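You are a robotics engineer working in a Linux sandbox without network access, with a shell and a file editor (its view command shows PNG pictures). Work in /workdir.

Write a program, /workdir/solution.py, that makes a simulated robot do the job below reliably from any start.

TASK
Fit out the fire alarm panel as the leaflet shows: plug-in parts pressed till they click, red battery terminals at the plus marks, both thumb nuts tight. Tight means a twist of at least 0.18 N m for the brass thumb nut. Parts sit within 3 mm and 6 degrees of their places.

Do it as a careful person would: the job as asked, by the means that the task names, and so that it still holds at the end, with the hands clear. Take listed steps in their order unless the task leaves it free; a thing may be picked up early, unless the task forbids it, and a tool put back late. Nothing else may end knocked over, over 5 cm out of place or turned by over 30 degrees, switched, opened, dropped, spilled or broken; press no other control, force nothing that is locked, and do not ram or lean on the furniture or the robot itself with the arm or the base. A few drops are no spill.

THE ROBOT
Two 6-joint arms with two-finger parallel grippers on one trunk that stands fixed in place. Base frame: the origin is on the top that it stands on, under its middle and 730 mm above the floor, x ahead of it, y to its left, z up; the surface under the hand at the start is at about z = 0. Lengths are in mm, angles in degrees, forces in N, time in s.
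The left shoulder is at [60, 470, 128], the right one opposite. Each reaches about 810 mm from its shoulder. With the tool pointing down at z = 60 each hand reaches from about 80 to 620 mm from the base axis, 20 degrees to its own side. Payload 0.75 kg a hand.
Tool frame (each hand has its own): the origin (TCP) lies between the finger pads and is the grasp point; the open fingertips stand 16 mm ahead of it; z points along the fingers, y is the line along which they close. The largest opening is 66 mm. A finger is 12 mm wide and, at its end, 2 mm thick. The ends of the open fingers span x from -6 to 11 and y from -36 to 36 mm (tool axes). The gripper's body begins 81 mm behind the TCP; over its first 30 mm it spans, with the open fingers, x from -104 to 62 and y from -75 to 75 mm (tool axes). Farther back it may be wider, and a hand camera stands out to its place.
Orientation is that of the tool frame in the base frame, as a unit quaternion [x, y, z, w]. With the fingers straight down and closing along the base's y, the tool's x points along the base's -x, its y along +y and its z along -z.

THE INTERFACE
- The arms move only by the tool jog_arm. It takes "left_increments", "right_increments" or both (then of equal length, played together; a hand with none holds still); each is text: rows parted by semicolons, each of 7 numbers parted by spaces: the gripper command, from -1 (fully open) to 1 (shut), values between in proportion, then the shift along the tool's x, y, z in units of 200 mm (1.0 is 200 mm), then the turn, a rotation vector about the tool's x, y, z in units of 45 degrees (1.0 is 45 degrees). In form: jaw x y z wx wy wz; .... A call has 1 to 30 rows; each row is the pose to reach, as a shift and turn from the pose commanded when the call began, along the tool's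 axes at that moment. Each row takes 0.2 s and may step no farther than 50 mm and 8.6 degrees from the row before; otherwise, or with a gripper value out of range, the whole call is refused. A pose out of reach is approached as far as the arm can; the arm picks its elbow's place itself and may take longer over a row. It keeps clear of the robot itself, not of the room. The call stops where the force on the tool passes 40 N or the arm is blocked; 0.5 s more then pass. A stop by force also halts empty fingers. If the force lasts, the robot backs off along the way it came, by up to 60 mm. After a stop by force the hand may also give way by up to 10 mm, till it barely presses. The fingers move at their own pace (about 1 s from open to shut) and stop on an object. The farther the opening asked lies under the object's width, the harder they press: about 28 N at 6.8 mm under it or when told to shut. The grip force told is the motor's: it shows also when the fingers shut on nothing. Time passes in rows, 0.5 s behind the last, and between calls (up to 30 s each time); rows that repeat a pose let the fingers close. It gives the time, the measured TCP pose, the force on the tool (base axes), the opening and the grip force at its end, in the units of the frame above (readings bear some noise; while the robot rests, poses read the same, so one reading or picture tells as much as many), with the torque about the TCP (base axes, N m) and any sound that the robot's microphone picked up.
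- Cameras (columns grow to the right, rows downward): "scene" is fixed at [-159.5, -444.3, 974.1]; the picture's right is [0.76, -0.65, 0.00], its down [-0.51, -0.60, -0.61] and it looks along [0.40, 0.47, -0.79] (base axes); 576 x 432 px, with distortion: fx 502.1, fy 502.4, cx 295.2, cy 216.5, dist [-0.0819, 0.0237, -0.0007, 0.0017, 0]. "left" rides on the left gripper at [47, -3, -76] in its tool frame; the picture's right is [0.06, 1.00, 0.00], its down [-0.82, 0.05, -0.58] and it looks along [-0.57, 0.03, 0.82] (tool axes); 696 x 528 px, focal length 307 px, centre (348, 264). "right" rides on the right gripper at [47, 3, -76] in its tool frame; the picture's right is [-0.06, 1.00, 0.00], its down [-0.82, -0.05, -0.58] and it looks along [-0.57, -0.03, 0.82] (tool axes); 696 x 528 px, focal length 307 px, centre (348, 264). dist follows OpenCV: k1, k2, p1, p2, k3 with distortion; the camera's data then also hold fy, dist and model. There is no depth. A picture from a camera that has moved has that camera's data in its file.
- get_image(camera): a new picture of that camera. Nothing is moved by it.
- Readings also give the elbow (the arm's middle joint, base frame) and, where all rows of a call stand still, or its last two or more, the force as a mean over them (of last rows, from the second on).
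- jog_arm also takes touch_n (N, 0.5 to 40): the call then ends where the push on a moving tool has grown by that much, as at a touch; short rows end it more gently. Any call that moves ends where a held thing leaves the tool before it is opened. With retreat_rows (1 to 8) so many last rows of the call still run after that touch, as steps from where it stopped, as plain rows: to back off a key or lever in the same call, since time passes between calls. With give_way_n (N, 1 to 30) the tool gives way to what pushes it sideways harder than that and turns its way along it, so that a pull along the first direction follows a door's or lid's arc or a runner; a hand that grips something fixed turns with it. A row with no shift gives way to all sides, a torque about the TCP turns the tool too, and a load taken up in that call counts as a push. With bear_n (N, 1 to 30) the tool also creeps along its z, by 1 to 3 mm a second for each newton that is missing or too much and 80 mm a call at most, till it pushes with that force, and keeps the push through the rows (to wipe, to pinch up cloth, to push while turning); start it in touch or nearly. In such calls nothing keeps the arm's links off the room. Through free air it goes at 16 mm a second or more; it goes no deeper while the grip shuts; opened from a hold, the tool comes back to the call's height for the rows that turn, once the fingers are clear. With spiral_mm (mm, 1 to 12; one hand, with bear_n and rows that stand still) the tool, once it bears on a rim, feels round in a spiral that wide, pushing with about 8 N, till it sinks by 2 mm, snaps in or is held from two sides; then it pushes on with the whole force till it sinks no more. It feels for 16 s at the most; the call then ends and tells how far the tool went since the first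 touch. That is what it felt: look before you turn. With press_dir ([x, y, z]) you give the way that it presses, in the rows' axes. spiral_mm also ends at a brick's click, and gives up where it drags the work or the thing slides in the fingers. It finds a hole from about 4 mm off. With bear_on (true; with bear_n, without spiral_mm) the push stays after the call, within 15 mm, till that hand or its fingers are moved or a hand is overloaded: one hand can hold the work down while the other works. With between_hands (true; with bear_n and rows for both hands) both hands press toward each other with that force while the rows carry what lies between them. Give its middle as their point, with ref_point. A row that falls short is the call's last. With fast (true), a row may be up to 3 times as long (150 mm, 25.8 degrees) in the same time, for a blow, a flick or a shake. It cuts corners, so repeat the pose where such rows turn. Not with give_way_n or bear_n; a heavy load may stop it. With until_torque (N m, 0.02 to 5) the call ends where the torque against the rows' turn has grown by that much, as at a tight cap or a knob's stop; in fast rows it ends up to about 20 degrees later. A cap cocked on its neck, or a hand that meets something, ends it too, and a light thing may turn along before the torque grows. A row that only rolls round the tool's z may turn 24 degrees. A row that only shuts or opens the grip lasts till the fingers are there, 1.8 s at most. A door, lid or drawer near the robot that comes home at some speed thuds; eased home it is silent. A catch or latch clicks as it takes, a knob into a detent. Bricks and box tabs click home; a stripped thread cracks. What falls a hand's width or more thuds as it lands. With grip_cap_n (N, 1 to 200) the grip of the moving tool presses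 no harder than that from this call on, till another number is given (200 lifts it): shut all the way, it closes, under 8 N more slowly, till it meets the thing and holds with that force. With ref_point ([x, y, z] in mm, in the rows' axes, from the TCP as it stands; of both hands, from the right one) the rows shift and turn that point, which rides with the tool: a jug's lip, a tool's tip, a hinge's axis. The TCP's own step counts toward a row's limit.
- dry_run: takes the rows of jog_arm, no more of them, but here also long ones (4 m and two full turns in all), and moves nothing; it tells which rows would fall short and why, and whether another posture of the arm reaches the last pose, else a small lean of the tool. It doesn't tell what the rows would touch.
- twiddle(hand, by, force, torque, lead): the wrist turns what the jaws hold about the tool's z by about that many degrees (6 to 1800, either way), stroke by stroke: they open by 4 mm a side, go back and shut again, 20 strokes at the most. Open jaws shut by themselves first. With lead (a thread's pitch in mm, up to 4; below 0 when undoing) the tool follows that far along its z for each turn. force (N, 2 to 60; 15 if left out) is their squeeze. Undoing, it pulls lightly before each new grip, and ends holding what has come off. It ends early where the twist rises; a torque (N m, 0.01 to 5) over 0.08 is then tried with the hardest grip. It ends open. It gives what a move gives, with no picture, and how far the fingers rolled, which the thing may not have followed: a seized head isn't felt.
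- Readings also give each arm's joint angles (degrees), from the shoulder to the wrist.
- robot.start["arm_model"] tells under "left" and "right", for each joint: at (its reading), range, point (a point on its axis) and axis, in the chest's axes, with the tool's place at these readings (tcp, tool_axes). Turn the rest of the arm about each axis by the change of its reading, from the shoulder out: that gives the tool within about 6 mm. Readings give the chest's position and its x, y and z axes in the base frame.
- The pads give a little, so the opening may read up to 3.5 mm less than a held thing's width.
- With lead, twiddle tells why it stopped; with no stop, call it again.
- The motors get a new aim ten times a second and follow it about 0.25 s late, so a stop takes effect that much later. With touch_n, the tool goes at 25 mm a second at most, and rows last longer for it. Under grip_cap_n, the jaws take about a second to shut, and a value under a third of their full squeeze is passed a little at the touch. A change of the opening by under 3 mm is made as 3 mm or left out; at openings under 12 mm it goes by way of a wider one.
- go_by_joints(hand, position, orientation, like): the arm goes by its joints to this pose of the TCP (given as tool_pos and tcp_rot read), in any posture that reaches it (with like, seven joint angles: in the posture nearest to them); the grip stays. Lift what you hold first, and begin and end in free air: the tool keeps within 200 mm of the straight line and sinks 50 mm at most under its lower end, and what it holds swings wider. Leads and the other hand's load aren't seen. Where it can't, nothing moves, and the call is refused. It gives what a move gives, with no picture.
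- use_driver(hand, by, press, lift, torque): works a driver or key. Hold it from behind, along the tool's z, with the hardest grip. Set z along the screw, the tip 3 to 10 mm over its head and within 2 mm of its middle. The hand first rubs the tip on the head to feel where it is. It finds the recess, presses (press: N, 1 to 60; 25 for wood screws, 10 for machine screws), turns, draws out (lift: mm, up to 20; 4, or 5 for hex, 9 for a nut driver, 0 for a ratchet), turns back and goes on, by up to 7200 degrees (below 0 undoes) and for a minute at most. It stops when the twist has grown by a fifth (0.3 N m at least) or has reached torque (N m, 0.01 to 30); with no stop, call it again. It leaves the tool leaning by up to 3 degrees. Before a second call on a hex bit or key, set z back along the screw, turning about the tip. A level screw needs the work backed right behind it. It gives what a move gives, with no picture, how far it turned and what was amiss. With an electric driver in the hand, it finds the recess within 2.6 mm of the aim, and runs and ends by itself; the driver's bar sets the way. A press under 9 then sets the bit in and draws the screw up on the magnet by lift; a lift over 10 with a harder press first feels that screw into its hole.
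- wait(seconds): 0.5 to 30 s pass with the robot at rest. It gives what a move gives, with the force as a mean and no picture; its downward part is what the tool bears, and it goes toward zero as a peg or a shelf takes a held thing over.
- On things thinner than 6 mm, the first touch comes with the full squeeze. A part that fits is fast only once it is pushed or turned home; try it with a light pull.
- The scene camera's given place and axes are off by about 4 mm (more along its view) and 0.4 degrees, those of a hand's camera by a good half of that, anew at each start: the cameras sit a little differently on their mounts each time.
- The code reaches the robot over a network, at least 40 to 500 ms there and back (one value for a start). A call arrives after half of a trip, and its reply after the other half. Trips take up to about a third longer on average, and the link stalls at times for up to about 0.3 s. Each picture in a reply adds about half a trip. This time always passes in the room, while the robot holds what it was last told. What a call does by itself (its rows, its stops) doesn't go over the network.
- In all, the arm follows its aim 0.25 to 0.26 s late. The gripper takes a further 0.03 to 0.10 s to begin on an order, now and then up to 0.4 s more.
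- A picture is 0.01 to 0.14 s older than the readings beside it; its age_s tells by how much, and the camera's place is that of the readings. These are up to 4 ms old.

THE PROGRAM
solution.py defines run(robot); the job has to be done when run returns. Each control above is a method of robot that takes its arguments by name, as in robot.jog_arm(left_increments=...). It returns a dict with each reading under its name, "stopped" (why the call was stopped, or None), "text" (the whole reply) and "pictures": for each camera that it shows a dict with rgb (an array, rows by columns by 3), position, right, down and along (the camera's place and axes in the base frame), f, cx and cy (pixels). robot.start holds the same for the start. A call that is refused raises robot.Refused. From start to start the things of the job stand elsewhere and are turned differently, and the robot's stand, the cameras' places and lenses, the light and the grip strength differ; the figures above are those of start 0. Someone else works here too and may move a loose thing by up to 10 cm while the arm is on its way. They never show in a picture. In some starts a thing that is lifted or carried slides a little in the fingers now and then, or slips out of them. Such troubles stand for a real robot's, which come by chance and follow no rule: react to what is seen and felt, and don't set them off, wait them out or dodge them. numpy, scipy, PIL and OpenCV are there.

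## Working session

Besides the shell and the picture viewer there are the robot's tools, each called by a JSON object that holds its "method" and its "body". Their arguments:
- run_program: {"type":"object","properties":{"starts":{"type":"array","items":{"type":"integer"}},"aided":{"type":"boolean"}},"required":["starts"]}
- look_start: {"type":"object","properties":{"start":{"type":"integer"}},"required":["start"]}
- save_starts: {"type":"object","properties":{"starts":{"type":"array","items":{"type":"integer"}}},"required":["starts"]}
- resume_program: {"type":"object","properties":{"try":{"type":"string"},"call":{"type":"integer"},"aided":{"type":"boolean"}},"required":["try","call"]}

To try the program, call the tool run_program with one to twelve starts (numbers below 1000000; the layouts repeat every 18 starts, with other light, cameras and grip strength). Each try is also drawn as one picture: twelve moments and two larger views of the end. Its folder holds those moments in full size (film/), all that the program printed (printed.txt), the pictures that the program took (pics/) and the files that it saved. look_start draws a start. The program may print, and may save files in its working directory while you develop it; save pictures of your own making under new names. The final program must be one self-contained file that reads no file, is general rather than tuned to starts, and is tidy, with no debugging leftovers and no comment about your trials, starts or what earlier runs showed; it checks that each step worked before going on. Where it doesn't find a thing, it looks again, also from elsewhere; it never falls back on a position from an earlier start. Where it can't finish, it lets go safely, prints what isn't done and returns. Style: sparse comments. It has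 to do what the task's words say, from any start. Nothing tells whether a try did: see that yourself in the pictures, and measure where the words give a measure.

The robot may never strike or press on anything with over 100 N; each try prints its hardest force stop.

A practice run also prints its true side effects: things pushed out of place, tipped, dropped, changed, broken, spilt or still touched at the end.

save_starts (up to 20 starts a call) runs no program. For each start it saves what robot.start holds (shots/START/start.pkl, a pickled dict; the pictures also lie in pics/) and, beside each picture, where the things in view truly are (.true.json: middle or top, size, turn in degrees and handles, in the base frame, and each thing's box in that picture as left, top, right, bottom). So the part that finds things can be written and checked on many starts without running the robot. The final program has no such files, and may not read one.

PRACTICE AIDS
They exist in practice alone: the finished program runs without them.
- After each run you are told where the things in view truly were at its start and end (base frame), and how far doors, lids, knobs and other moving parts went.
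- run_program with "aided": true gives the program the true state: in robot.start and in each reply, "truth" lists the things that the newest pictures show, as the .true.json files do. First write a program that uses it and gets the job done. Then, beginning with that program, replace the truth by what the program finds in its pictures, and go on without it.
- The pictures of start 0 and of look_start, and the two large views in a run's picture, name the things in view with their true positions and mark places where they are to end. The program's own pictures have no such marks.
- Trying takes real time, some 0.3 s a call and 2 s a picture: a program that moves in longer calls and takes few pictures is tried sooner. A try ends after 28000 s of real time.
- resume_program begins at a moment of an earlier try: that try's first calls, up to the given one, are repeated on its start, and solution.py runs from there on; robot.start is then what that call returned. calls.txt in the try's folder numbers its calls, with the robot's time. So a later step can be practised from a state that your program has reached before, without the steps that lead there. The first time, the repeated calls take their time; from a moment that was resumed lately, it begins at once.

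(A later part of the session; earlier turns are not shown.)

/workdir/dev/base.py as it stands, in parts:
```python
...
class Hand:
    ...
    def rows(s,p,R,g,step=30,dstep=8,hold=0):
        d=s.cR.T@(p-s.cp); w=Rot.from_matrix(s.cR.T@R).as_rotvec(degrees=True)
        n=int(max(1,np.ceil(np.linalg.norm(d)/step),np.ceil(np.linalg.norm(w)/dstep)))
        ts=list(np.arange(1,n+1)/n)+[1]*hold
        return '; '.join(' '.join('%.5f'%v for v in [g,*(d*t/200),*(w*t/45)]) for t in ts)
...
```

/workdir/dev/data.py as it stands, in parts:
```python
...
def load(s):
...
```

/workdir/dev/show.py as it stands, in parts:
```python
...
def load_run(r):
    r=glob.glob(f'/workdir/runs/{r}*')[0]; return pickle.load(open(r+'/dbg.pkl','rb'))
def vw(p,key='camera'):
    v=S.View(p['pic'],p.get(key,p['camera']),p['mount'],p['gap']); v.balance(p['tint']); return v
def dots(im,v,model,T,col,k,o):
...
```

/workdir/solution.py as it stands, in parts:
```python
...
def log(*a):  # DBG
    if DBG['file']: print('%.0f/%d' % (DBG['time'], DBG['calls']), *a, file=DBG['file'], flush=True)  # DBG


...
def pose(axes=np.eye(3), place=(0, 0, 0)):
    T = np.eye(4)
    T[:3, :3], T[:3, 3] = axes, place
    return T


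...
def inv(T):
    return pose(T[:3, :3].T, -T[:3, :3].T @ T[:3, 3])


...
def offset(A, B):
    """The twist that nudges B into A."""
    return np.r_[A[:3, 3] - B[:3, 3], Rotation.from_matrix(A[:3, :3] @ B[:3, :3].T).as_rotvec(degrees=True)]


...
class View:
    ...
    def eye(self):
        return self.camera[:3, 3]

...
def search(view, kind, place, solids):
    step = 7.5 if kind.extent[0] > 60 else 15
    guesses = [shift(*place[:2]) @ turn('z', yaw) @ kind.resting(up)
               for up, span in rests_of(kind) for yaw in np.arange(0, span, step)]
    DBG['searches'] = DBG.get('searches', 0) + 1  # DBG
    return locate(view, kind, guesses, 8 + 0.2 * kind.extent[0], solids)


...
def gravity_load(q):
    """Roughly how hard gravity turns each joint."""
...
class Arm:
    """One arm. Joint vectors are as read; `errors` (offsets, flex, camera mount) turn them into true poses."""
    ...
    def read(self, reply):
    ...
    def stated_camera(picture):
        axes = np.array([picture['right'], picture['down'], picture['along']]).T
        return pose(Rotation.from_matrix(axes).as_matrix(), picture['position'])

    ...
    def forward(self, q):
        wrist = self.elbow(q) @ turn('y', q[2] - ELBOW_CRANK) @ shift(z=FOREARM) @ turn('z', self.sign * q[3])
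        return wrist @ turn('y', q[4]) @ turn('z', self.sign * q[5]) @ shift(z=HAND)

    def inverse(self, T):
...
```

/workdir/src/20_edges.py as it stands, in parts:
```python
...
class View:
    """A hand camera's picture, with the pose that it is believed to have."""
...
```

```bash
cd /workdir && cat > /tmp/b2.py <<'E'
import pickle,numpy as np,sys,re,json,glob
sys.path.insert(0,'/workdir')
from solution import *
for s in range(1,7):
    D=pickle.load(open(f'runs/011_start{s}/dbg.pkl','rb')); lg=open(f'runs/011_start{s}/log.txt').read()
    m=re.search(r'(\d+)/(\d+) inward .*? q \[(.*?)\]',lg)
    if not m: continue
    q=np.array(m.group(3).split(),float); p=[p for p in D['pics'] if p['call']==int(m.group(2))][0]
    r=type('R',(),{})(); r.start=pickle.load(open(f'/workdir/shots/{s}/start.pkl','rb'))
    a=Arm(r,p['side'])
    print(s,p['side'],'mount',a.stated_mount[:3,3],'dq',p['q']-q,'in tool',offset(inv(a.forward(q))@a.forward(p['q']),np.eye(4)), 'age',r.start['pictures'][p['side']]['age_s'])
    print('   now mount',(inv(a.forward(q))@a.stated_camera(p['pic']))[:3,3], 'chest',r.start['chest position'])
for s in range(18):
    r=type('R',(),{})(); r.start=pickle.load(open(f'/workdir/shots/{s}/start.pkl','rb'))
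    o=[]
    for side in('left','right'):
        a=Arm(r,side); m=r.start['arm_model'][side]; at=np.array(m['at'])[[0,1,3,4,5,6]]
        a.shoulder=np.array([60,470*-a.sign,128.])
        o+=[a.stated_mount[:3,3],(inv(a.forward(at))@a.stated_camera(r.start['pictures'][side]))[:3,3], a.forward(at)[:3,3]-r.start[side+'_tool_pos']]
    print(s,*o,r.start['chest position'])
E
python3 /tmp/b2.py
```

```text
1 left mount [ 47.68  -3.25 -76.15] dq [ 0.06  0.37 -0.75  0.06  0.45 -0.05] in tool [-1.03 -0.14 -0.28  0.08  0.02  0.07] age 0.09
   now mount [ 46.62  -3.22 -76.45] chest [-0.3, 0.1, 128.1]
2 left mount [ 46.86  -1.75 -75.78] dq [ 0.03 -0.04  0.07  0.01 -0.07  0.02] in tool [ 0.26 -0.08 -0.01  0.04 -0.02  0.01] age 0.043
   now mount [ 47.15  -1.78 -75.78] chest [-0.0, 0.0, 128.3]
3 right mount [ 46.44   2.48 -74.7 ] dq [-0.05 -0.23  0.48 -0.03 -0.26 -0.12] in tool [ 0.76 -0.57  0.28  0.03 -0.   -0.08] age 0.033
   now mount [ 47.21   1.88 -74.42] chest [-0.0, 0.0, 128.1]
4 right mount [ 46.85   2.53 -74.83] dq [-0.09  0.02  0.05  0.08 -0.15 -0.18] in tool [ 0.5   0.25  0.4   0.11  0.02 -0.05] age 0.052
   now mount [ 47.32   2.88 -74.44] chest [0.1, 0.0, 128.1]
5 left mount [ 46.22  -3.2  -76.24] dq [-0.03 -0.01  0.07  0.05 -0.07 -0.06] in tool [-0.06  0.08  0.26  0.03  0.03  0.04] age 0.023
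   now mount [ 46.11  -3.05 -76.01] chest [-0.1, 0.1, 128.1]
6 left mount [ 46.    -3.03 -75.96] dq [-0.26  0.16 -0.08  0.06  0.05 -0.35] in tool [1.12 0.95 0.66 0.14 0.03 0.06] age 0.031
   now mount [ 47.08  -1.83 -75.34] chest [-0.1, -0.0, 128.0]
0 [ 46.63  -3.07 -75.73] [ 46.89  -3.2  -75.69] [ 0.2   0.08 -0.01] [ 47.14   3.33 -74.79] [ 47.32   3.37 -74.67] [0.12 0.   0.08] [0.1, 0.1, 128.0]
1 [ 47.68  -3.25 -76.15] [ 47.84  -3.1  -76.02] [ 0.11 -0.2   0.09] [ 46.51   3.21 -74.57] [ 46.74   2.92 -74.73] [ 0.17  0.31 -0.2 ] [-0.3, 0.1, 128.1]
2 [ 46.86  -1.75 -75.78] [ 47.21  -1.76 -75.75] [ 0.28 -0.03 -0.01] [ 47.36   2.5  -74.48] [ 47.3    2.24 -74.64] [-0.11  0.29 -0.19] [-0.0, 0.0, 128.3]
3 [ 47.99  -3.1  -75.67] [ 48.33  -2.73 -75.86] [ 0.27 -0.41 -0.24] [ 46.44   2.48 -74.7 ] [ 46.57   2.39 -74.7 ] [ 0.07  0.12 -0.04] [-0.0, 0.0, 128.1]
4 [ 47.79  -2.81 -75.53] [ 47.95  -2.57 -75.65] [ 0.1  -0.28 -0.17] [ 46.85   2.53 -74.83] [ 46.78   2.62 -74.89] [-0.12 -0.04 -0.09] [0.1, 0.0, 128.1]
5 [ 46.22  -3.2  -76.24] [ 46.31  -3.04 -76.09] [ 0.03 -0.19  0.11] [ 47.4    2.92 -74.59] [ 47.46   3.01 -74.56] [-0.01 -0.05 -0.01] [-0.1, 0.1, 128.1]
6 [ 46.    -3.03 -75.96] [ 46.33  -3.07 -75.65] [0.28 0.01 0.28] [ 47.1    2.94 -74.67] [ 47.39   3.   -74.6 ] [ 0.22 -0.01  0.03] [-0.1, -0.0, 128.0]
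7 [ 48.11  -3.14 -76.23] [ 48.09  -2.9  -75.95] [-0.07 -0.29  0.25] [ 46.67   2.96 -74.39] [ 46.65   2.87 -74.55] [-0.07  0.14 -0.2 ] [0.1, -0.2, 128.2]
8 [ 47.98  -2.49 -75.83] [ 48.01  -2.37 -75.85] [-0.03 -0.15 -0.06] [ 46.88   2.39 -74.69] [ 47.06   2.56 -74.72] [ 0.12 -0.15 -0.07] [-0.2, -0.1, 128.0]
9 [ 47.13  -1.91 -76.16] [ 47.3   -1.82 -75.98] [ 0.12 -0.14  0.13] [ 47.19   2.39 -74.36] [ 47.28   2.49 -74.46] [ 0.03 -0.06 -0.14] [-0.1, -0.2, 128.1]
10 [ 46.88  -1.75 -76.01] [ 47.28  -1.75 -75.9 ] [ 0.35 -0.03  0.07] [ 47.4    2.28 -74.66] [ 47.35   2.12 -74.76] [-0.1   0.2  -0.14] [-0.1, 0.0, 128.1]
11 [ 45.73  -2.53 -76.15] [ 46.12  -2.48 -75.99] [ 0.32 -0.08  0.12] [ 47.35   2.82 -74.5 ] [ 47.43   2.67 -74.51] [ 0.03  0.19 -0.06] [-0.1, -0.1, 128.2]
12 [ 46.46  -3.86 -75.85] [ 46.73  -3.73 -75.9 ] [ 0.22 -0.16 -0.08] [ 46.83   3.34 -74.4 ] [ 46.98   3.19 -74.38] [ 0.1   0.19 -0.03] [0.0, 0.1, 128.1]
13 [ 47.39  -3.42 -75.49] [ 47.74  -3.31 -75.7 ] [ 0.29 -0.15 -0.25] [ 46.83   3.04 -74.52] [ 46.84   3.12 -74.8 ] [-0.03 -0.04 -0.32] [0.1, 0.0, 127.9]
14 [ 47.41  -2.   -76.09] [ 47.83  -1.99 -75.93] [ 0.37 -0.06  0.12] [ 46.85   2.36 -74.77] [ 47.     2.31 -74.89] [ 0.08  0.09 -0.17] [0.1, -0.0, 127.9]
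15 [ 45.94  -3.25 -75.99] [ 46.17  -3.18 -75.89] [ 0.17 -0.1   0.06] [ 47.33   3.45 -74.18] [ 47.44   3.29 -74.44] [ 0.04  0.17 -0.31] [-0.0, -0.0, 128.0]
16 [ 47.58  -2.15 -76.07] [ 47.66  -2.09 -75.87] [ 0.03 -0.11  0.17] [ 47.12   2.45 -74.88] [ 47.19   2.37 -75.05] [ 0.    0.1  -0.22] [0.1, 0.1, 128.0]
17 [ 46.61  -3.73 -76.1 ] [ 46.99  -3.78 -76.05] [0.32 0.01 0.01] [ 47.39   3.45 -74.58] [ 47.16   3.22 -74.6 ] [-0.28  0.26 -0.06] [0.1, -0.2, 127.9]
```

```bash
cd /workdir && cat > /tmp/b1.py <<'E'
import pickle,numpy as np,sys
sys.path.insert(0,'/workdir')
from solution import *
L=pickle.load(open('runs/004_start0/log.pkl','rb'))
r=type('R',(),{})(); r.start=pickle.load(open('/workdir/shots/0/start.pkl','rb'))
A={s:Arm(r,s) for s in('left','right')}
last=None; rows={'left':[],'right':[]}
for l in L:
    if l['kind']=='move': last=l['r']
    elif l['kind']=='pic' and last:
        s=l['side']; a=A[s]
        C=a.stated_camera(l['pic']); R=C[:3,:3]@a.stated_mount[:3,:3].T
        ja=np.array(last[s+'_joint angles'])[[0,1,3,4,5,6]]
        rows[s].append((R,C[:3,3]-last[s+'_tool_pos'],np.array(last[s+'_tool_pos']),ja))
for s,rs in rows.items():
    M=np.vstack([np.c_[R,np.eye(3)] for R,d,_,_ in rs]); y=np.concatenate([d for _,d,_,_ in rs])
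    x=np.linalg.lstsq(M,y,rcond=None)[0]; print(s,x); print((y-M@x).reshape(-1,3).T)
    a=A[s]; a.shoulder=np.array([60,470*-a.sign,128.])
    e=np.array([a.forward(ja)[:3,3]-p for _,_,p,ja in rs]); print('fk-pos',e.mean(0),e.std(0))
    e=np.array([a.inverse(pose(R,p))-ja for R,_,p,ja in rs]); print('q-ja',e.mean(0),e.std(0))
E
python3 /tmp/b1.py; grep -n "get_image" -r dev/*.py | head -3; sed -n 1,30p runs/004_start0/solution.py | head -5; cat runs/004_start0/printed.txt | head -20
```

```text
left [ 46.96  -2.93 -75.59   0.29  -0.44   0.26]
[[-0.06 -0.43  0.01  0.16  0.3   0.25 -0.2   0.16  0.1  -0.02 -0.13  0.07 -0.06 -0.1   0.08  0.02 -0.14]
 [ 0.14  0.02  0.09 -0.03 -0.01  0.13  0.26 -0.13 -0.16  0.28 -0.04 -0.15 -0.34  0.13 -0.27 -0.05  0.13]
 [ 0.05  0.03 -0.2   0.03  0.09 -0.22 -0.25  0.3  -0.06  0.1  -0.09  0.06 -0.13  0.13  0.22 -0.1   0.03]]
fk-pos [ 0.09 -0.08 -0.18] [0.24 0.24 0.26]
q-ja [ 0.01 -0.06  0.04 -0.01 -0.03  0.06] [0.03 0.04 0.04 0.04 0.04 0.03]
right [ 47.08   2.75 -75.7    0.03   0.42  -0.84]
[[-0.06 -0.18  0.01  0.06  0.24 -0.01  0.06  0.03 -0.01 -0.13 -0.15 -0.11  0.03  0.22]
 [ 0.04  0.15  0.11 -0.11  0.04 -0.43 -0.08 -0.04  0.02  0.27 -0.09 -0.01  0.11  0.  ]
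 [ 0.18 -0.26  0.04 -0.02 -0.05 -0.14 -0.07  0.38 -0.22  0.09 -0.1   0.18  0.01 -0.03]]
fk-pos [ 0.11  0.05 -0.09] [0.21 0.21 0.3 ]
q-ja [ 0.01 -0.07  0.09 -0.01 -0.07  0.06] [0.03 0.05 0.06 0.04 0.05 0.05]
dev/base.py:50:        r=s.robot.get_image(camera=s.side); pic=r['pictures'][s.side]
import numpy as np, cv2, pickle, time
from scipy.spatial.transform import Rotation as Rot
np.set_printoptions(suppress=True,linewidth=200,precision=2)
DOWN=np.diag([-1.,1,-1])
def rot(axis,deg):
(array([375.47, 345.36, 263.  ]), array([[-1.  ,  0.  , -0.01],
       [ 0.  ,  1.  ,  0.  ],
       [ 0.01,  0.  , -1.  ]])) [374.9 345.3 262.5] [21.59 -3.09 87.09  0.02 96.98 21.6 ] [21.5 -3.1 87.   0.1 96.9 21.5]
l t 2.6 cmd [366.5 150.  179.1] err [ 1.   0.8 -0. ] F [-2.7  2.4 -0.9] gap 66.0 dq [ 0.01  0.04 -0.1  -0.31 -0.01 -0.32] None
l t 5.8 cmd [362.2 137.8 134.7] err [ 2.3 -0.4 -7.6] F [ 3.1 -3.5  0.3] gap 66.0 dq [-0.01  1.6  -0.93 -0.34  0.54  0.21] None
l t 8.3 cmd [408.5 177.8  87.5] err [1.9 0.3 4.2] F [ 0.3 -0.1  1.6] gap 66.0 dq [-0.08 -0.13 -0.51 -0.19  0.35 -0.22] None
l t 10.8 cmd [330.9 170.   90.3] err [ 3.4  1.8 -5.9] F [ 3.2 -3.1  0. ] gap 66.0 dq [-0.29  1.27 -0.66 -0.54  0.21 -0.21] None
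l t 13.2 cmd [324.9  95.5  89.2] err [-0.6  2.7 -1.1] F [-2.9  3.5  0.1] gap 66.0 dq [ 0.04 -0.23  0.75 -0.44 -0.31  0.35] None
l t 15.8 cmd [404.5 115.5  82.4] err [-0.3 -0.5 -7.9] F [ 3.2 -2.1  0.7] gap 66.0 dq [ 0.08  1.27 -0.59 -0.2   0.42  0.18] None
l t 18.8 cmd [390.  166.   82.4] err [ 0.6  0.1 -7.3] F [ 1.7 -2.5  0.6] gap 66.0 dq [ 0.05  1.39 -0.66 -0.3   0.37  0.25] None
l t 21.4 cmd [350.2  69.  113.7] err [-0.3  2.8 -4.6] F [-0.7  2.2 -0.5] gap 66.0 dq [ 0.03  0.49  0.05 -0.4   0.6  -0.08] None
l t 23.3 cmd [350.2  69.  153.7] err [  1.1   1.8 -12.4] F [-0.1 -0.9 -2. ] gap 66.0 dq [-0.07  1.37  0.11 -0.45  0.15  0.07] None
l t 26.1 cmd [203.6  95.   54.2] err [ 3.9  2.  -5.6] F [ 1.7 -3.3 -0.8] gap 66.0 dq [-0.14  1.05 -0.34 -1.1   0.19  0.06] None
l t 28.0 cmd [203.6  95.   94.2] err [  3.1   5.1 -11.3] F [-0.2 -0.2 -1.2] gap 66.0 dq [-0.14  1.    0.8  -1.1  -0.61  0.16] None
l t 29.9 cmd [179.6  49.   54.2] err [ 3.3  3.6 -1.3] F [-0.4  3.5 -0.1] gap 66.0 dq [-0.24  0.04  0.34 -0.8   0.22  0.16] None
l t 31.9 cmd [179.6  49.   94.2] err [  2.7   4.2 -12.9] F [ 0.5 -0.3 -0.9] gap 66.0 dq [-0.14  1.23  0.73 -0.8  -0.47  0.16] None
l t 35.4 cmd [201.   70.4  54.2] err [ 1.6 -0.7 -1.4] F [-1.2 -1.9 -1. ] gap 66.0 dq [ 0.13  0.58 -0.61 -0.8   0.43  0.63] None
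l t 37.4 cmd [201.   70.4  94.2] err [  0.7   2.8 -11.1] F [-0.9 -0.7 -1.4] gap 66.0 dq [ 0.13  1.41  0.25 -0.8  -0.06  0.73] None
l t 41.0 cmd [228.6 170.   54.2] err [ 2.4 -0.2 -3.3] F [ 1.3 -2.1 -0.4] gap 66.0 dq [-0.06  1.05 -0.79 -0.6   0.44 -0.06] None
l t 43.0 cmd [228.6 170.   94.2] err [ 0.8  3.7 -8. ] F [ 0.  -0.7 -2.9] gap 66.0 dq [-0.06  0.97  0.46 -0.6  -0.32  0.14] None
```

```bash
cd /workdir && cat > /tmp/b3.py <<'E'
import pickle,numpy as np,sys
sys.path.insert(0,'/workdir')
from solution import *
L=pickle.load(open('runs/004_start0/log.pkl','rb'))
r=type('R',(),{})(); r.start=pickle.load(open('/workdir/shots/0/start.pkl','rb'))
A={s:Arm(r,s) for s in('left','right')}
prev={}
R=[]
for l in L:
    if l['kind']=='move':
        s=l['side']; a=A[s]; a.shoulder=np.array([60,470*-a.sign,128.]); x=l['r']
        ja=np.array(x[s+'_joint angles'])[[0,1,3,4,5,6]]
        qc=a.inverse(pose(l['cR'],l['cp']))
        T=a.forward(ja); J=np.array([offset(a.forward(ja+d),T)/0.01 for d in np.eye(6)*0.01]).T
        tau=np.degrees(J[:3].T/1000)@x[s+'_contact_force']+J[3:].T@x[s+'_ft_torque']
        mv=ja-prev.get(s,ja); prev[s]=ja
        print(s[0],'tau',-tau,'dq',qc-ja,'mv',mv.round(0),'g',gravity_load(ja)[1:3], x['stopped'] or '')
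E
python3 /tmp/b3.py
```

```text
l tau [-0.12 -0.13 -0.82  0.07 -0.57  0.  ] dq [-0.01  0.    0.05  0.31  0.02  0.32] mv [0. 0. 0. 0. 0. 0.] g [1.78 0.96] 
l tau [-0.04  0.06  1.12 -0.03  0.83  0.01] dq [ 0.01 -1.56  0.88  0.34 -0.53 -0.21] mv [  7.   0.   9. -13. -12. -39.] g [1.78 0.96] 
l tau [ 0.04  0.63  0.38  0.02 -0.11  0.  ] dq [ 0.08  0.17  0.46  0.19 -0.34  0.22] mv [-9.  1.  5.  3. -8. 15.] g [1.78 0.95] 
l tau [ 0.07  0.14  1.25 -0.08  0.79  0.01] dq [ 0.29 -1.22  0.61  0.54 -0.2   0.21] mv [ 3. -5. 11. 10.  0. 21.] g [1.64 0.89] 
l tau [-0.13 -0.08 -1.11 -0.03 -0.83 -0.  ] dq [-0.04  0.28 -0.81  0.44  0.32 -0.35] mv [ 10.   8. -15.  -5.   4.  -8.] g [1.83 0.94] 
l tau [0.4  0.47 1.16 0.17 0.67 0.01] dq [-0.08 -1.22  0.54  0.2  -0.41 -0.18] mv [ -6.  -0.   1.  -8. -13. -30.] g [1.85 0.96] 
l tau [-0.28  0.34  0.98 -0.13  0.5  -0.03] dq [-0.05 -1.35  0.61  0.3  -0.36 -0.25] mv [ -3.  -9.  14.  -0.  -6. -48.] g [1.67 0.93] 
l tau [ 0.36 -0.36 -0.82  0.11 -0.51 -0.  ] dq [-0.03 -0.45 -0.1   0.4  -0.59  0.08] mv [11. -0. -6.  1. -4. 40.] g [1.72 0.99] 
l tau [-0.32 -0.93 -0.43 -0.14  0.14  0.02] dq [ 0.07 -1.32 -0.17  0.45 -0.15 -0.07] mv [-0. -1. -5. -0.  6.  0.] g [1.73 1.01] 
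l tau [ 0.15 -0.08  1.03  0.12  0.68  0.  ] dq [ 0.14 -1.01  0.29  1.1  -0.18 -0.06] mv [ 15.  -5.  27.  -2. -12.  76.] g [1.48 0.86] 
l tau [-0.11 -0.41 -0.22 -0.04  0.1   0.01] dq [ 0.14 -0.96 -0.85  1.1   0.61 -0.16] mv [ 0. -3. -2.  0.  6.  0.] g [1.46 0.91] 
l tau [ 0.26 -0.36 -1.23  0.13 -0.75  0.  ] dq [ 0.24  0.   -0.39  0.8  -0.21 -0.16] mv [ 5.  8. -6.  0. -3.  5.] g [1.61 0.9 ] 
l tau [ 0.18 -0.31 -0.05  0.1   0.15 -0.01] dq [ 0.14 -1.19 -0.78  0.8   0.47 -0.16] mv [ 0. -2. -3.  0.  6.  0.] g [1.61 0.93] 
l tau [-0.73 -0.41  0.12 -0.33  0.19 -0.02] dq [-0.13 -0.54  0.56  0.8  -0.43 -0.63] mv [ -3.  -0.   6.   0.  -7. -93.] g [1.57 0.89] 
l tau [-0.48 -0.51 -0.2  -0.22  0.15  0.02] dq [-0.13 -1.37 -0.3   0.8   0.07 -0.73] mv [ 0. -2. -3.  0.  6.  0.] g [1.56 0.92] 
l tau [ 0.06 -0.03  0.73  0.02  0.41 -0.03] dq [ 0.06 -1.01  0.75  0.6  -0.43  0.06] mv [-10. -10.  22.   0. -12.  79.] g [1.25 0.83] 
l tau [-0.11 -0.88 -0.47 -0.05  0.22 -0.01] dq [ 0.06 -0.93 -0.5   0.6   0.33 -0.14] mv [ 0. -4. -2.  0.  7.  0.] g [1.22 0.89] 
l tau [ 0.09  0.43  0.17  0.05 -0.17  0.01] dq [-0.39  0.36  0.28  0.7   0.06 -0.69] mv [ -4.   1.   4.  -0.  -8. -94.] g [1.2  0.84] 
l tau [ 0.1  -0.68 -0.43  0.04  0.12 -0.01] dq [-0.29 -0.92 -0.3   0.7   0.42 -0.49] mv [-0. -3. -3.  0.  7. -0.] g [1.2  0.89] 
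l tau [-0.1   0.13  0.78 -0.05  0.35  0.01] dq [-0.06 -0.68  0.47  0.5   0.11  0.14] mv [ -2. -10.  15.   0.  -6.  88.] g [0.93 0.84] 
l tau [ 0.13 -0.23 -0.37  0.12 -0.04  0.02] dq [ 0.04 -0.38 -0.71  0.5   0.69  0.04] mv [-0. -4. -3.  0.  8.  0.] g [0.9 0.9] 
l tau [-0.02 -0.69 -1.2   0.05 -0.5   0.03] dq [-0.12  0.24 -0.4   0.5  -0.14  0.38] mv [-1. 11. -4.  0. -7. 88.] g [1.09 0.85] 
l tau [-0.02 -0.58 -0.34  0.02  0.14  0.02] dq [-0.02 -0.81 -0.3   0.5   0.41  0.38] mv [-0. -3. -4.  0.  7.  0.] g [1.09 0.91] 
l tau [ 0.41  0.25  0.73  0.18  0.3  -0.02] dq [-0.21  0.28  0.3   0.2   0.11  0.09] mv [-16.   3.   6.   0. -10. -16.] g [1.09 0.84] 
l tau [-0.09 -0.5  -0.45 -0.09  0.07 -0.04] dq [-0.01 -0.45 -0.91  0.2   0.86  0.19] mv [-0. -3. -3.  0.  7. -0.] g [1.06 0.89] 
l tau [ 0.02  0.06  0.53  0.03  0.24 -0.02] dq [ 0.06 -0.61  0.66  0.1  -0.14  0.06] mv [  -4.   -3.   11.    0.   -8. -124.] g [0.93 0.82] 
l tau [-0.19 -0.36 -0.3  -0.16  0.12 -0.05] dq [ 0.36 -0.04 -0.83 -0.    0.57  0.76] mv [ -2.  -9. -28.   0.  37.  27.] g [0.91 1.  ] 
r tau [-0.3  -0.08 -0.91 -0.17 -0.58 -0.  ] dq [-0.02  0.23 -1.07  0.4   0.74 -0.22] mv [0. 0. 0. 0. 0. 0.] g [1.26 1.  ] 
r tau [ 0.11 -0.7  -1.36 -0.1  -1.39 -0.02] dq [-0.12 -0.83  1.25  0.22 -1.04  0.42] mv [ 12.  40. -56. -12. -12.  25.] g [2.03 1.  ] 
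r tau [-0.58 -0.    1.31 -0.07  1.06  0.01] dq [-0.2  -1.75  0.34  0.44 -0.55  0.07] mv [  3. -12.  38.  -4. -23.  10.] g [1.89 1.06] 
r tau [ 0.76 -0.43 -0.72  0.17 -0.85  0.02] dq [-0.07 -0.84  0.68  0.31 -0.57  0.34] mv [  7.  25. -47.  -1.  22.   1.] g [2.19 1.02] 
r tau [-0.24 -0.17  1.11  0.01  0.81 -0.04] dq [ 0.01 -1.79  0.76  0.4  -0.65  0.25] mv [ -4. -26.  60.  -3. -32.   8.] g [1.82 1.01] 
r tau [ 0.18 -0.84 -0.41  0.07  0.13  0.01] dq [-0.4  -1.04 -1.12  1.    0.46 -0.1 ] mv [-2. -8. -9. 20. 41.  3.] g [1.66 1.  ] 
r tau [ 0.08 -0.4  -0.91  0.05 -0.53 -0.02] dq [-0.3  -0.19 -1.1   0.7   0.38 -0.1 ] mv [-0.  0. -9.  0.  8.  0.] g [1.66 0.99] 
r tau [ 0.1  -0.47 -1.34  0.12 -1.16  0.03] dq [-0.18 -0.15 -0.28  1.04 -0.    0.19] mv [  9.  19. -19.   8.   5.  10.] g [1.97 0.97] 
r tau [ 0.03 -0.21 -0.83  0.07 -1.01 -0.02] dq [-0.18  0.24 -1.07  1.22  0.46  0.42] mv [  0.   4. -16.   0.  11.   2.] g [1.99 0.92] 
r tau [-0.47 -0.04  1.18 -0.2   0.95  0.03] dq [-0.17 -1.7   0.51  0.8  -0.41 -0.37] mv [ -1. -16.  45.  -9. -34. -48.] g [1.8  0.98] 
r tau [ 0.29 -0.63 -0.18  0.05  0.22 -0.03] dq [-0.17 -1.79 -0.39  0.8   0.08 -0.27] mv [ 0. -1. -6.  0.  7. -0.] g [1.8  0.99] 
r tau [ 0.49  0.39  0.02  0.2  -0.22 -0.02] dq [-0.12 -0.13 -0.19  0.8  -0.09 -0.42] mv [ -4.   4.  -2.   0.  -4. -49.] g [1.86 0.99] 
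r tau [ 0.38 -0.83 -0.98  0.14 -0.42 -0.  ] dq [-0.12 -0.39 -0.99  0.8   0.38 -0.42] mv [ 0.  0. -6.  0.  7.  0.] g [1.87 1.  ] 
r tau [-0.2  -0.65 -1.3  -0.11 -0.95  0.01] dq [-0.18 -0.41 -0.15  0.9  -0.34  0.02] mv [  8.  10. -13.  -0.   3.  37.] g [2.01 1.  ] 
r tau [ 0.23 -0.94 -1.42  0.08 -1.14  0.01] dq [-0.18 -0.21 -0.42  0.9  -0.16 -0.08] mv [  0.   2. -12.   0.  10.   0.] g [2.02 0.97] 
r tau [-0.09  0.26  1.48 -0.04  0.94  0.01] dq [ 0.   -1.81  0.44  0.9  -0.43  0.  ] mv [ 15. -15.  49.   0. -33.  75.] g [1.75 0.93] 
r tau [ 0.12 -0.64 -0.44  0.1   0.02  0.03] dq [ 0.   -1.58 -0.87  0.9   0.15  0.  ] mv [ 0. -2. -3.  0.  6.  0.] g [1.74 0.96] 
r tau [ 0.02 -0.09  1.   -0.08  0.58 -0.02] dq [-0.04 -1.2   0.23  1.38  0.06 -0.99] mv [  -9.   -9.   29.   14.  -38. -108.] g [1.47 0.86] 
r tau [ 0.   -1.11 -0.87  0.07 -0.14  0.01] dq [-0.04 -1.43 -0.83  1.16  0.45 -0.53] mv [ 0. -4. -2. -2.  6.  2.] g [1.45 0.91] 
r tau [0.   0.08 1.06 0.11 0.73 0.04] dq [ 0.06 -0.94  0.49  1.    0.05 -0.14] mv [ 10. -25.  25. -13.  16. 107.] g [0.85 0.87] 
r tau [ 0.02 -0.31 -0.4   0.06  0.06  0.02] dq [ 0.06 -0.91 -0.78  0.9   0.29 -0.14] mv [ 0. -4. -4.  0.  8.  0.] g [0.82 0.93] 
r tau [0.07 0.21 0.72 0.06 0.25 0.  ] dq [-0.58 -0.49  0.42  1.1  -0.23 -0.98] mv [ -12.   -1.    8.   -0.   -8. -102.] g [0.76 0.88] 
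r tau [-0.1  -0.23 -0.2  -0.07  0.14  0.03] dq [-0.48 -0.92 -0.53  1.1   0.16 -0.88] mv [-0. -3. -4.  0.  8. -0.] g [0.74 0.93] 
r tau [-0.22 -0.07 -1.03 -0.14 -0.63  0.03] dq [-0.31  0.04 -0.3   0.9  -0.24 -0.21] mv [-18.  13.  -9.   0.  -5.  72.] g [1.01 0.91] 
r tau [ 0.05 -0.56 -0.52  0.04  0.05 -0.01] dq [-0.31 -0.81 -0.74  0.8   0.25 -0.31] mv [ 0. -2. -5.  0.  8.  0.] g [1.01 0.95] 
r tau [ 0.01 -0.45 -0.98 -0.01 -0.42 -0.  ] dq [-0.33  0.22 -0.48  0.4   0.15 -0.63] mv [-14.  11. -16.   0.   3. -59.] g [1.29 0.97] 
r tau [ 0.09 -0.65 -0.39  0.1   0.18  0.02] dq [-0.19 -1.08 -0.45  0.7   0.03  0.11] mv [15. -8. -7. -0. 17. 60.] g [1.13 1.  ] 
```

```bash
cd /workdir && for s in 1 2 3 5 6; do echo "== $s"; grep -h "PLAN" runs/011_start$s/log.txt | tail -1; grep -h "inward\|PROBE\|LOOK in\|PRESS\|RELAX" runs/011_start$s/log.txt | sed 's/ dq .*//' | cut -c1-150 | head -34; done
```

```text
== 1
159/50 PLAN terminal plug left 0.10813101672890567 True [-170.    89.    10.5] [ 0.  0. -1.] [ 0. -1.  0.]
178/59 inward [463.02 337.29 115.63] q [ 56.22  51.67  40.83  -5.41  88.55 -36.67] seat axes [ 0. -1.  1.  0.]
212/82 PROBE centre [ 0.55 -0.99  0.45 -0.4   0.11 -0.17] [ 5.16  3.15 -0.82]
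212/83 LOOK in part by picture [-0.56 -0.63  5.74 -0.28 -0.04 -0.26]
215/84 PROBE 3 0 [ 0.69 -0.77  0.26 -0.08 -0.2  -0.25] [4.66 4.05 1.58]
216/85 PROBE 7 0 [ 1.06 -0.55  0.13 -0.07 -0.37 -0.26] [-0.61  2.3   4.  ]
217/86 PROBE -3 0 [ 0.77 -0.9  -0.1   0.08 -0.2  -0.1 ] [9.04 6.   1.86]
218/87 PROBE -7 0 [ 0.63 -0.94 -0.06  0.17 -0.13  0.22] [12.65  5.64  2.05]
220/88 PROBE 0 3 [ 0.82 -0.83 -0.06  0.17 -0.13  0.23] [5.49 2.37 5.98]
221/89 PROBE 0 7 [ 1.02 -0.71 -0.16  0.17 -0.13  0.32] [ 2.15 -3.17  5.2 ]
222/90 PROBE 0 -3 [ 0.86 -0.67 -1.9   0.09 -0.21  0.1 ] [4.75 5.86 3.08]
223/91 PROBE 0 -7 [ 1.   -0.49 -2.03  0.01 -0.3   0.11] [1.74 7.64 8.58]
329/166 PROBE centre [ 1.91  0.43 -1.77  0.01  0.15  0.11] [4.56 3.06 0.38]
329/167 LOOK in part by picture [ 0.64  0.82  3.9   0.15  0.14 -0.06]
331/168 PROBE 3 0 [ 1.94  0.35 -2.07  0.09  0.07  0.09] [2.77 2.24 0.79]
333/169 PROBE 7 0 [ 1.97  0.28 -2.2   0.17 -0.17 -0.04] [-1.43  2.58  0.1 ]
334/170 PROBE -3 0 [ 1.19  0.41 -2.29  0.32  0.16  0.06] [6.08 2.18 1.78]
335/171 PROBE -7 0 [ 1.47  0.34 -2.72  0.33 -0.    0.2 ] [ 4.03 -0.64  9.29]
336/172 PROBE 0 3 [ 1.44  0.39 -2.21  0.49 -0.16 -0.01] [6.29 0.88 0.98]
337/173 PROBE 0 7 [ 1.72  0.57 -2.37  0.65 -0.16  0.15] [-0.23 -5.4   3.01]
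339/174 PROBE 0 -3 [ 1.47 -0.09 -2.35  0.32 -0.16 -0.09] [-0.    1.31  5.3 ]
340/175 PROBE 0 -7 [ 1.29 -0.14 -2.49  0.17 -0.17  0.09] [-0.84  4.5   5.19]
== 2
157/54 PLAN brown fuse left 0.1343335989170799 True [ -5.37 361.65  10.5 ] [ 0.  0. -1.] [0. 1. 0.]
171/61 inward [-271.85  397.99  113.4 ] q [56.59 29.76 79.78 -3.83 71.01 58.43] seat axes [ 1. -0.  0.  1.]
214/98 PROBE centre [ 0.58 -0.51 -4.23  0.01  0.16 -0.03] [-0.19  1.6   0.6 ]
214/99 LOOK in part by picture [-2.37 -0.48  4.25 -0.16  3.33 -0.05]
216/100 PROBE 3 0 [ 1.04 -0.6  -4.14  0.    0.04 -0.26] [-3.79  3.41  1.12]
217/101 PROBE 7 0 [ 1.07 -0.63 -4.17  0.13 -0.07 -0.26] [-8.39  3.91  0.76]
218/102 PROBE -3 0 [ 0.3  -0.48 -5.36  0.24  0.05 -0.14] [-0.59  2.8   0.8 ]
219/103 PROBE -7 0 [ 0.25 -0.5  -5.45  0.24  0.17 -0.03] [ 4.    2.7  -0.04]
220/104 PROBE 0 3 [ 0.44  0.25 -5.66  0.35  0.17 -0.03] [-0.6  0.5  0.5]
222/105 PROBE 0 7 [ 0.64  0.25 -5.66  0.35  0.17 -0.14] [ 0.52 -3.89  3.21]
223/106 PROBE 0 -3 [ 0.31 -0.62 -5.53  0.23  0.28 -0.26] [-0.2   3.2  -0.61]
224/107 PROBE 0 -7 [ 0.42 -0.87 -5.42  0.12  0.28 -0.14] [-3.1 10.1 -0.8]
304/176 PROBE centre [ 1.02 -0.56 -1.91 -0.25 -0.03 -0.16] [-2.4   2.5  -0.38]
304/177 LOOK in part by picture [ 0.89 -1.02  3.63  0.03 -1.64 -0.6 ]
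305/178 PROBE 3 0 [ 2.7  -0.18 -2.31 -0.27  0.08 -0.39] [-2.89  3.9   0.93]
306/179 PROBE 7 0 [10.62  3.2  -0.73 -0.04 -0.6   0.29] [-1.79 -0.6   0.43]
308/180 PROBE -3 0 [ 2.38 -0.69 -1.95 -0.14 -0.14 -0.28] [1.95 0.51 3.57]
308/181 PROBE -7 0 [-0.23 -0.11 -3.25 -0.04  0.44 -0.05] [4.16 2.51 4.24]
310/182 PROBE 0 3 [ 0.95  0.82 -2.86  0.32 -0.   -0.27] [-0.8   1.    0.01]
311/183 PROBE 0 7 [ 1.65  1.22 -3.07  0.32 -0.01 -0.16] [ 0.23 -2.89  2.21]
312/184 PROBE 0 -3 [ 0.58 -0.02 -3.4   0.08  0.21 -0.39] [-1.87  5.21  2.31]
313/185 PROBE 0 -7 [ 0.68 -0.12 -3.3   0.08  0.21 -0.5 ] [-2.96  9.81  2.81]
== 3
242/73 PLAN buzzer right 0.009079726437110905 True [-245.  -36.   13.] [ 0.  0. -1.] [-0. -1.  0.]
260/82 inward [560.14 -61.19 116.71] q [54.38 48.37 46.59 -3.32 82.7  -2.55] seat axes [-0.5   0.87 -0.87 -0.5 ]
307/119 PROBE centre [-0.15  0.11 -2.75  0.38  0.24 -0.36] [ 1.31 -0.85 -0.  ]
307/120 LOOK in part by picture [ 0.48  0.44  2.41  0.33  0.29 -0.48]
309/121 PROBE 3 0 [-0.43 -0.22 -3.22  0.19  0.37 -0.37] [-4.06  0.4   0.51]
310/122 PROBE 7 0 [-0.16 -0.24 -3.45  0.39  0.24 -0.37] [-3.99 -0.72  0.21]
311/123 PROBE -3 0 [-1.   -0.34 -3.06  0.35  0.4  -0.37] [ 5.26 -0.27 -0.21]
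312/124 PROBE -7 0 [-2.16 -0.27 -2.17  0.31  0.56 -0.45] [ 8.28 -0.48 -0.21]
313/125 PROBE 0 3 [-0.92  0.25 -3.95  0.39  0.25 -0.21] [-1.5  -1.58  1.41]
314/126 PROBE 0 7 [-0.49  0.72 -4.4   0.64  0.21 -0.38] [ 3.1  -5.48  0.21]
315/127 PROBE 0 -3 [-0.77 -0.67 -5.11  0.23  0.21 -0.37] [-0.82  2.42  5.5 ]
316/128 PROBE 0 -7 [-1.14 -1.13 -4.99  0.13  0.27 -0.46] [0.46 3.98 3.69]
411/205 PROBE centre [-1.19  0.86 -2.61  0.33  0.06  0.28] [ 5.05 -0.51 -0.11]
411/206 LOOK in part by picture [-0.45  1.06  2.61  0.25  0.    0.2 ]
413/207 PROBE 3 0 [-1.14  1.18 -2.78  0.27 -0.03  0.45] [-1.68 -0.29  0.8 ]
414/208 PROBE 7 0 [-0.14  0.53 -3.31  0.08 -0.31  0.46] [-1.59 -0.24  2.1 ]
416/209 PROBE -3 0 [-1.71  0.71 -3.32  0.04 -0.15  0.47] [ 2.93 -0.25  0.39]
417/210 PROBE -7 0 [-3.04  0.23 -2.67  0.13  0.19  0.46] [ 8.27 -0.83  3.38]
418/211 PROBE 0 3 [-2.23  1.08 -2.76  0.2  -0.12  0.48] [ 5.2  -2.74  0.49]
419/212 PROBE 0 7 [-1.96  1.14 -2.93  0.56 -0.21  0.72] [-1.16 -6.48  5.71]
420/213 PROBE 0 -3 [-1.75 -0.65 -5.33  0.15 -0.23  0.55] [-1.14  1.76  3.1 ]
421/214 PROBE 0 -7 [-1.87 -0.97 -5.36 -0.21 -0.13  0.46] [1.26 3.41 4.09]
618/377 PRESS 0 [ 0.99 -0.05 -2.98  0.47  0.39  0.46] [6.34 0.48 1.38] False
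620/378 PRESS 4 [ 1.03 -0.19 -3.47  0.5   0.22  0.21] [ 6.21 -1.45  5.49] False
621/379 PRESS 8 [ 0.67  0.03 -4.29  0.57  0.32  0.45] [ 0.36 -0.13 13.8 ] False
622/380 PRESS 12 [ 0.66 -0.06 -4.35  0.41  0.29  0.37] [ 2.79 -0.91 14.09] False
623/381 PRESS 16 [ 0.62 -0.11 -4.34  0.31  0.36  0.37] [ 2.75 -0.81 18.19] False
624/382 PRESS 20 [ 0.62 -0.2  -4.45  0.41  0.29  0.47] [ 1.91 -0.15 20.6 ] False
625/383 PRESS 25 [ 0.5  -0.29 -4.54  0.31  0.36  0.37] [-1.45 -0.73 24.61] False
626/384 PRESS 30 [ 1.15 -0.78 -5.11  0.25  0.26  0.47] [-0.21 -1.04 29.2 ] True
628/385 RELAX [ 1.42 -0.3  -4.83  0.22 -0.41  0.36] [ 7.92 -0.45  1.88]
628/386 LOOK in part by picture [ 3.67 -0.03  1.5   0.51 -3.14  0.27]
== 5
195/67 PLAN blue zone module left 0.6577227931730645 True [-292.56   93.69   20.  ] [ 0.17  0.   -0.98] [0. 1. 0.]
211/74 inward [-392.23  454.35  115.57] q [50.55 53.99 33.64 -3.58 87.64 52.85] seat axes [ 1. -0.  0.  1.]
288/135 PROBE centre [ 0.51 -0.5   0.04 -0.19 -0.76  0.11] [-4.01  5.59 -1.51]
288/136 LOOK in part by picture [ 0.51 -0.82  5.71 -0.36 -1.05  0.02]
290/137 PROBE 3 0 [ 1.72  0.16  0.33 -0.05 -1.1  -0.13] [-3.52  1.58  1.99]
291/138 PROBE 7 0 [10.04  2.02  1.46 -0.42 -2.    0.39] [ 2.1 -4.4  2.9]
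292/139 PROBE -3 0 [ 0.24 -1.11  0.38 -0.16 -0.98 -0.25] [-0.02  3.    1.21]
293/140 PROBE -7 0 [-0.94  0.04 -1.48  0.04 -0.64 -0.01] [0.98 6.   0.02]
294/141 PROBE 0 3 [-0.15  0.22 -3.01  0.49 -0.76  0.06] [-4.81  4.48 -0.62]
296/142 PROBE 0 7 [-0.01  0.29 -3.35  0.5  -0.99 -0.09] [ 2.89 -7.2   6.6 ]
297/143 PROBE 0 -3 [-0.36 -0.45 -2.52  0.39 -0.76 -0.06] [-5.04  9.58  0.29]
298/144 PROBE 0 -7 [-0.41 -0.39 -2.58  0.28 -0.53 -0.06] [-3.84 10.99 -0.2 ]
416/244 PROBE centre [-0.74 -0.38 -2.15  0.71 -0.73  0.33] [-5.12  5.78  0.67]
416/245 LOOK in part by picture [-0.84 -0.14  3.11  0.81 -0.41  0.37]
418/246 PROBE 3 0 [-0.74 -0.5  -2.23  0.97 -0.73  0.15] [-5.24  4.08  2.87]
419/247 PROBE 7 0 [-0.64 -0.61 -2.32  1.09 -0.73  0.06] [-12.04   7.36   2.32]
420/248 PROBE -3 0 [-0.83 -0.41 -2.12  1.09 -0.73  0.06] [-0.84  3.79  3.7 ]
421/249 PROBE -7 0 [-1.13 -0.42 -2.12  1.09 -0.73  0.05] [-1.36  8.19  3.91]
422/250 PROBE 0 3 [-0.64 -0.51 -2.42  1.09 -0.73  0.06] [-0.06 -1.52  7.5 ]
424/251 PROBE 0 7 [-0.62  0.04 -2.28  1.43 -0.74  0.12] [-6.22  1.38  1.75]
425/252 PROBE 0 -3 [-0.83 -0.81 -2.51  1.24 -0.73 -0.14] [-7.77 11.57  3.56]
426/253 PROBE 0 -7 [-0.91 -0.69 -2.43  1.24 -0.62 -0.13] [-7.59 15.07  4.57]
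== 6
284/96 PLAN terminal plug left 0.10749764991943418 True [-170.    89.    10.5] [ 0.  0. -1.] [ 0. -1.  0.]
301/104 inward [228.91 285.29 118.2 ] q [ 39.29  10.21 111.84  -1.43  59.42 -53.62] seat axes [ 0. -1.  1.  0.]
310/111 PROBE centre [-0.02  1.46 -2.65 -0.12  0.03 -0.29] [1.17 1.82 0.4 ]
310/112 LOOK in part by picture [ 0.91  0.47  2.67 -0.01 -0.48 -0.31]
313/113 PROBE 3 0 [-0.05  1.27 -2.85 -0.04  0.1  -0.29] [-1.04  2.38  0.3 ]
314/114 PROBE 7 0 [-0.15  1.17 -2.85 -0.04  0.1  -0.29] [-6.11  0.7  -0.79]
315/115 PROBE -3 0 [-0.33  1.53 -2.66  0.05  0.03 -0.05] [ 1.81 -0.37 -0.2 ]
316/116 PROBE -7 0 [-0.62  1.53 -2.14  0.13  0.26  0.19] [6.47 2.01 0.09]
317/117 PROBE 0 3 [-0.5   1.58 -2.15  0.21  0.18  0.36] [-0.56 -2.71  0.6 ]
318/118 PROBE 0 7 [-0.23  1.6  -2.16  0.21  0.02  0.19] [ 0.57 -4.29  2.1 ]
320/119 PROBE 0 -3 [-0.23  0.89 -1.76  0.21  0.02  0.03] [ 0.74  3.61 -0.11]
321/120 PROBE 0 -7 [-0.3   0.87 -1.77  0.13 -0.05  0.19] [2.86 8.95 0.88]
429/206 PROBE centre [-0.43  1.05 -2.48 -0.19 -0.26 -0.04] [ 1.57  1.73 -0.01]
429/207 LOOK in part by picture [ 0.5   0.1   2.91 -0.18 -0.36 -0.11]
431/208 PROBE 3 0 [-0.53  0.94 -2.58 -0.19 -0.26 -0.2 ] [0.37 1.81 2.  ]
432/209 PROBE 7 0 [ 0.1   0.88 -2.59 -0.11 -0.34 -0.28] [-2.72  1.66  2.6 ]
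434/210 PROBE -3 0 [-0.63  1.36 -2.57  0.21 -0.03 -0.04] [4.56 2.28 0.69]
435/211 PROBE -7 0 [-0.53  1.26 -2.57  0.21 -0.03 -0.04] [9.45 3.16 2.28]
436/212 PROBE 0 3 [-0.57  1.28 -2.68  0.21 -0.19 -0.2 ] [2.39 1.04 3.29]
437/213 PROBE 0 7 [-0.44  1.62 -2.69  0.29 -0.27 -0.2 ] [ 2.95 -2.55  4.  ]
438/214 PROBE 0 -3 [-0.6   0.8  -2.6   0.21 -0.34 -0.04] [3.8  6.16 0.49]
439/215 PROBE 0 -7 [-0.67  0.79 -2.7   0.13 -0.42 -0.04] [2.75 9.55 3.68]
```

```bash
cd /workdir
python3 - <<'E'
s=open('/workdir/dev/show.py').read()
s=s.replace("""    r=glob.glob(f'/workdir/runs/{r}*')[0]; return pickle.load(open(r+'/dbg.pkl','rb'))
def vw(p,key='camera'):
    v=S.View(p['pic'],""","""    r=(glob.glob(f'/workdir/runs/{r}') or glob.glob(f'/workdir/runs/{r}*'))[0]; D=pickle.load(open(r+'/dbg.pkl','rb'))
    files=sorted((f for f in glob.glob(r+'/pics/*.png') if not os.path.basename(f).startswith('000')),key=lambda f:int(os.path.basename(f).split('_')[0]))
    for p,f in zip(D['pics'],files[len(files)-len(D['pics']):] if len(files)>len(D['pics']) else files): p['file']=f
    return D
def vw(p,key='camera'):
    v=S.View({'rgb':cv2.imread(p['file'])[...,::-1],**p['pic']},""")
open('/workdir/dev/show.py','w').write(s)
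E
grep -n "PLAN\|hover\|TROUBLE\|new\|missed\|put\|gap" runs/011_start4/log.txt | cut -c1-200 | tail -42; python3 dev/show.py 011_start4 f 14 15 16 18 19 20
```

```text
22:64/29    new green zone module [-160.1   217.55    9.  ] (0, 1, 0) 0.92 []
23:64/29    new terminal plug [-157.41  150.09    7.5 ] (0, 1, 0) 0.91 []
24:64/29    new blue zone module [ 36.09 339.07   9.  ] (0, 1, 0) 0.74 []
25:64/29    new relay [ 63.69 247.69  10.5 ] (0, 1, 0) 0.70 []
26:64/29    new brown fuse [ 99.65 383.01   6.  ] (0, 1, 0) 0.58 []
27:64/29    new terminal plug [-261.25   41.31    7.5 ] (0, 1, 0) 0.92 []
28:64/29    new terminal plug [-237.42  -32.05    7.5 ] (0, 1, 0) 0.89 []
29:64/29    new terminal plug [-310.99   45.02    7.5 ] (0, 1, 0) 0.52 []
30:64/29    new yellow zone module [-177.07  442.62    9.  ] (0, 1, 0) 0.82 []
31:64/29    new clamp bar [ -69.21 -277.6     4.85] (0, 0, 1) 0.91 []
32:64/29    new battery [  15.31 -280.58   26.  ] (0, 0, 1) 0.66 []
33:64/29    new battery [  27.86 -211.67   26.  ] (0, 0, 1) 0.66 []
34:64/29    new thumb nut [-232.17  -86.34    9.  ] (0, 0, 1) 0.61 []
35:64/29    new fuse cover [ 152.25 -252.79   15.5 ] (0, 0, 1) 0.56 []
36:64/29    new relay [-140.2   -22.97   10.5 ] (0, 1, 0) 0.87 []
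37:64/29    new thumb nut [-160.68  -92.07    9.  ] (0, 0, 1) 0.79 []
38:64/29 PLAN relay right 1.2211200237136992 False [-140.2   -22.97   10.5 ] [ 0. -1.  0.] [1. 0. 0.]
40:101/31    hover 13 [0.98 0.94 1.   0.06] [-0.44  1.33  1.08 -0.38  0.38  0.01]
43:105/33    gap 27.0 28.0
46:114/37    put [-0.83 -2.46 -1.13 -0.45  0.19 -0.19] [0.9 0.1 2.3]
47:117/39 PLAN relay left 1.295665249655324 False [-170.    14.    10.5] [ 0.   -0.79 -0.62] [1. 0. 0.]
50:136/43    hover 15 [0.89 0.87 1.   0.03] None
51:136/43 TROUBLE the relay is not where it was
52:136/43 PLAN relay left 2.7897342181428284 False [ 63.76 248.03  10.5 ] [ 0. -1.  0.] [1. 0. 0.]
54:148/46    hover 16 [0.95 0.98 1.   0.07] [ 0.18  0.35 -0.76  0.78  0.24 -0.05]
58:154/50    gap 27.0 28.0
61:164/54    put [-0.19  0.37 -0.81  0.03  0.18 -0.06] [-0.4  0.6  5.3]
62:167/56 PLAN relay left 1.4095583313302724 False [-170.    64.    10.5] [ 0.   -0.79 -0.62] [1. 0. 0.]
64:171/58    hover 18 [0.35 0.71 0.88 0.02] None
65:171/58 TROUBLE the relay is not where it was
66:171/58    new relay [-140.1   -21.26   10.5 ] (0, 1, 0) 0.71 []
67:171/58 PLAN relay right 1.093489447080215 False [-140.1   -21.26   10.5 ] [ 0. -1.  0.] [1. 0. 0.]
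70:195/62    hover 19 [0.46 0.96 0.56 0.01] None
71:195/62 TROUBLE the relay is not where it was
72:195/62    new relay [-139.64  -22.17   10.5 ] (0, 1, 0) 0.92 []
73:195/62 PLAN relay right 1.0967081417775897 False [-139.64  -22.17   10.5 ] [ 0. -1.  0.] [1. 0. 0.]
75:203/64    hover 20 [0.98 0.97 1.   0.03] None
76:203/64 TROUBLE the relay is not where it was
82:224/69    new relay [-168.43   14.92   10.5 ] (0, 1, 0) 0.69 []
83:224/69    new relay [-169.85   63.83   10.5 ] (0, 1, 0) 0.67 []
88:243/73 LOOK hover part by picture [ 5.5  26.86  0.45 -2.38 -0.56  0.54]
91:254/79 TRIAL 0 corner OK u [1. 1.] in [1. 1.] err [0. 0.] h 1.2 f 1.5 | hover miss [-0.34 24.87 -9.84] | down [ -3.55  24.18 -10.87] [-1.26  4.45 -1.55] | slid [-3.12 23.55 -9.43] [-3.58 11.72 -4.9
```

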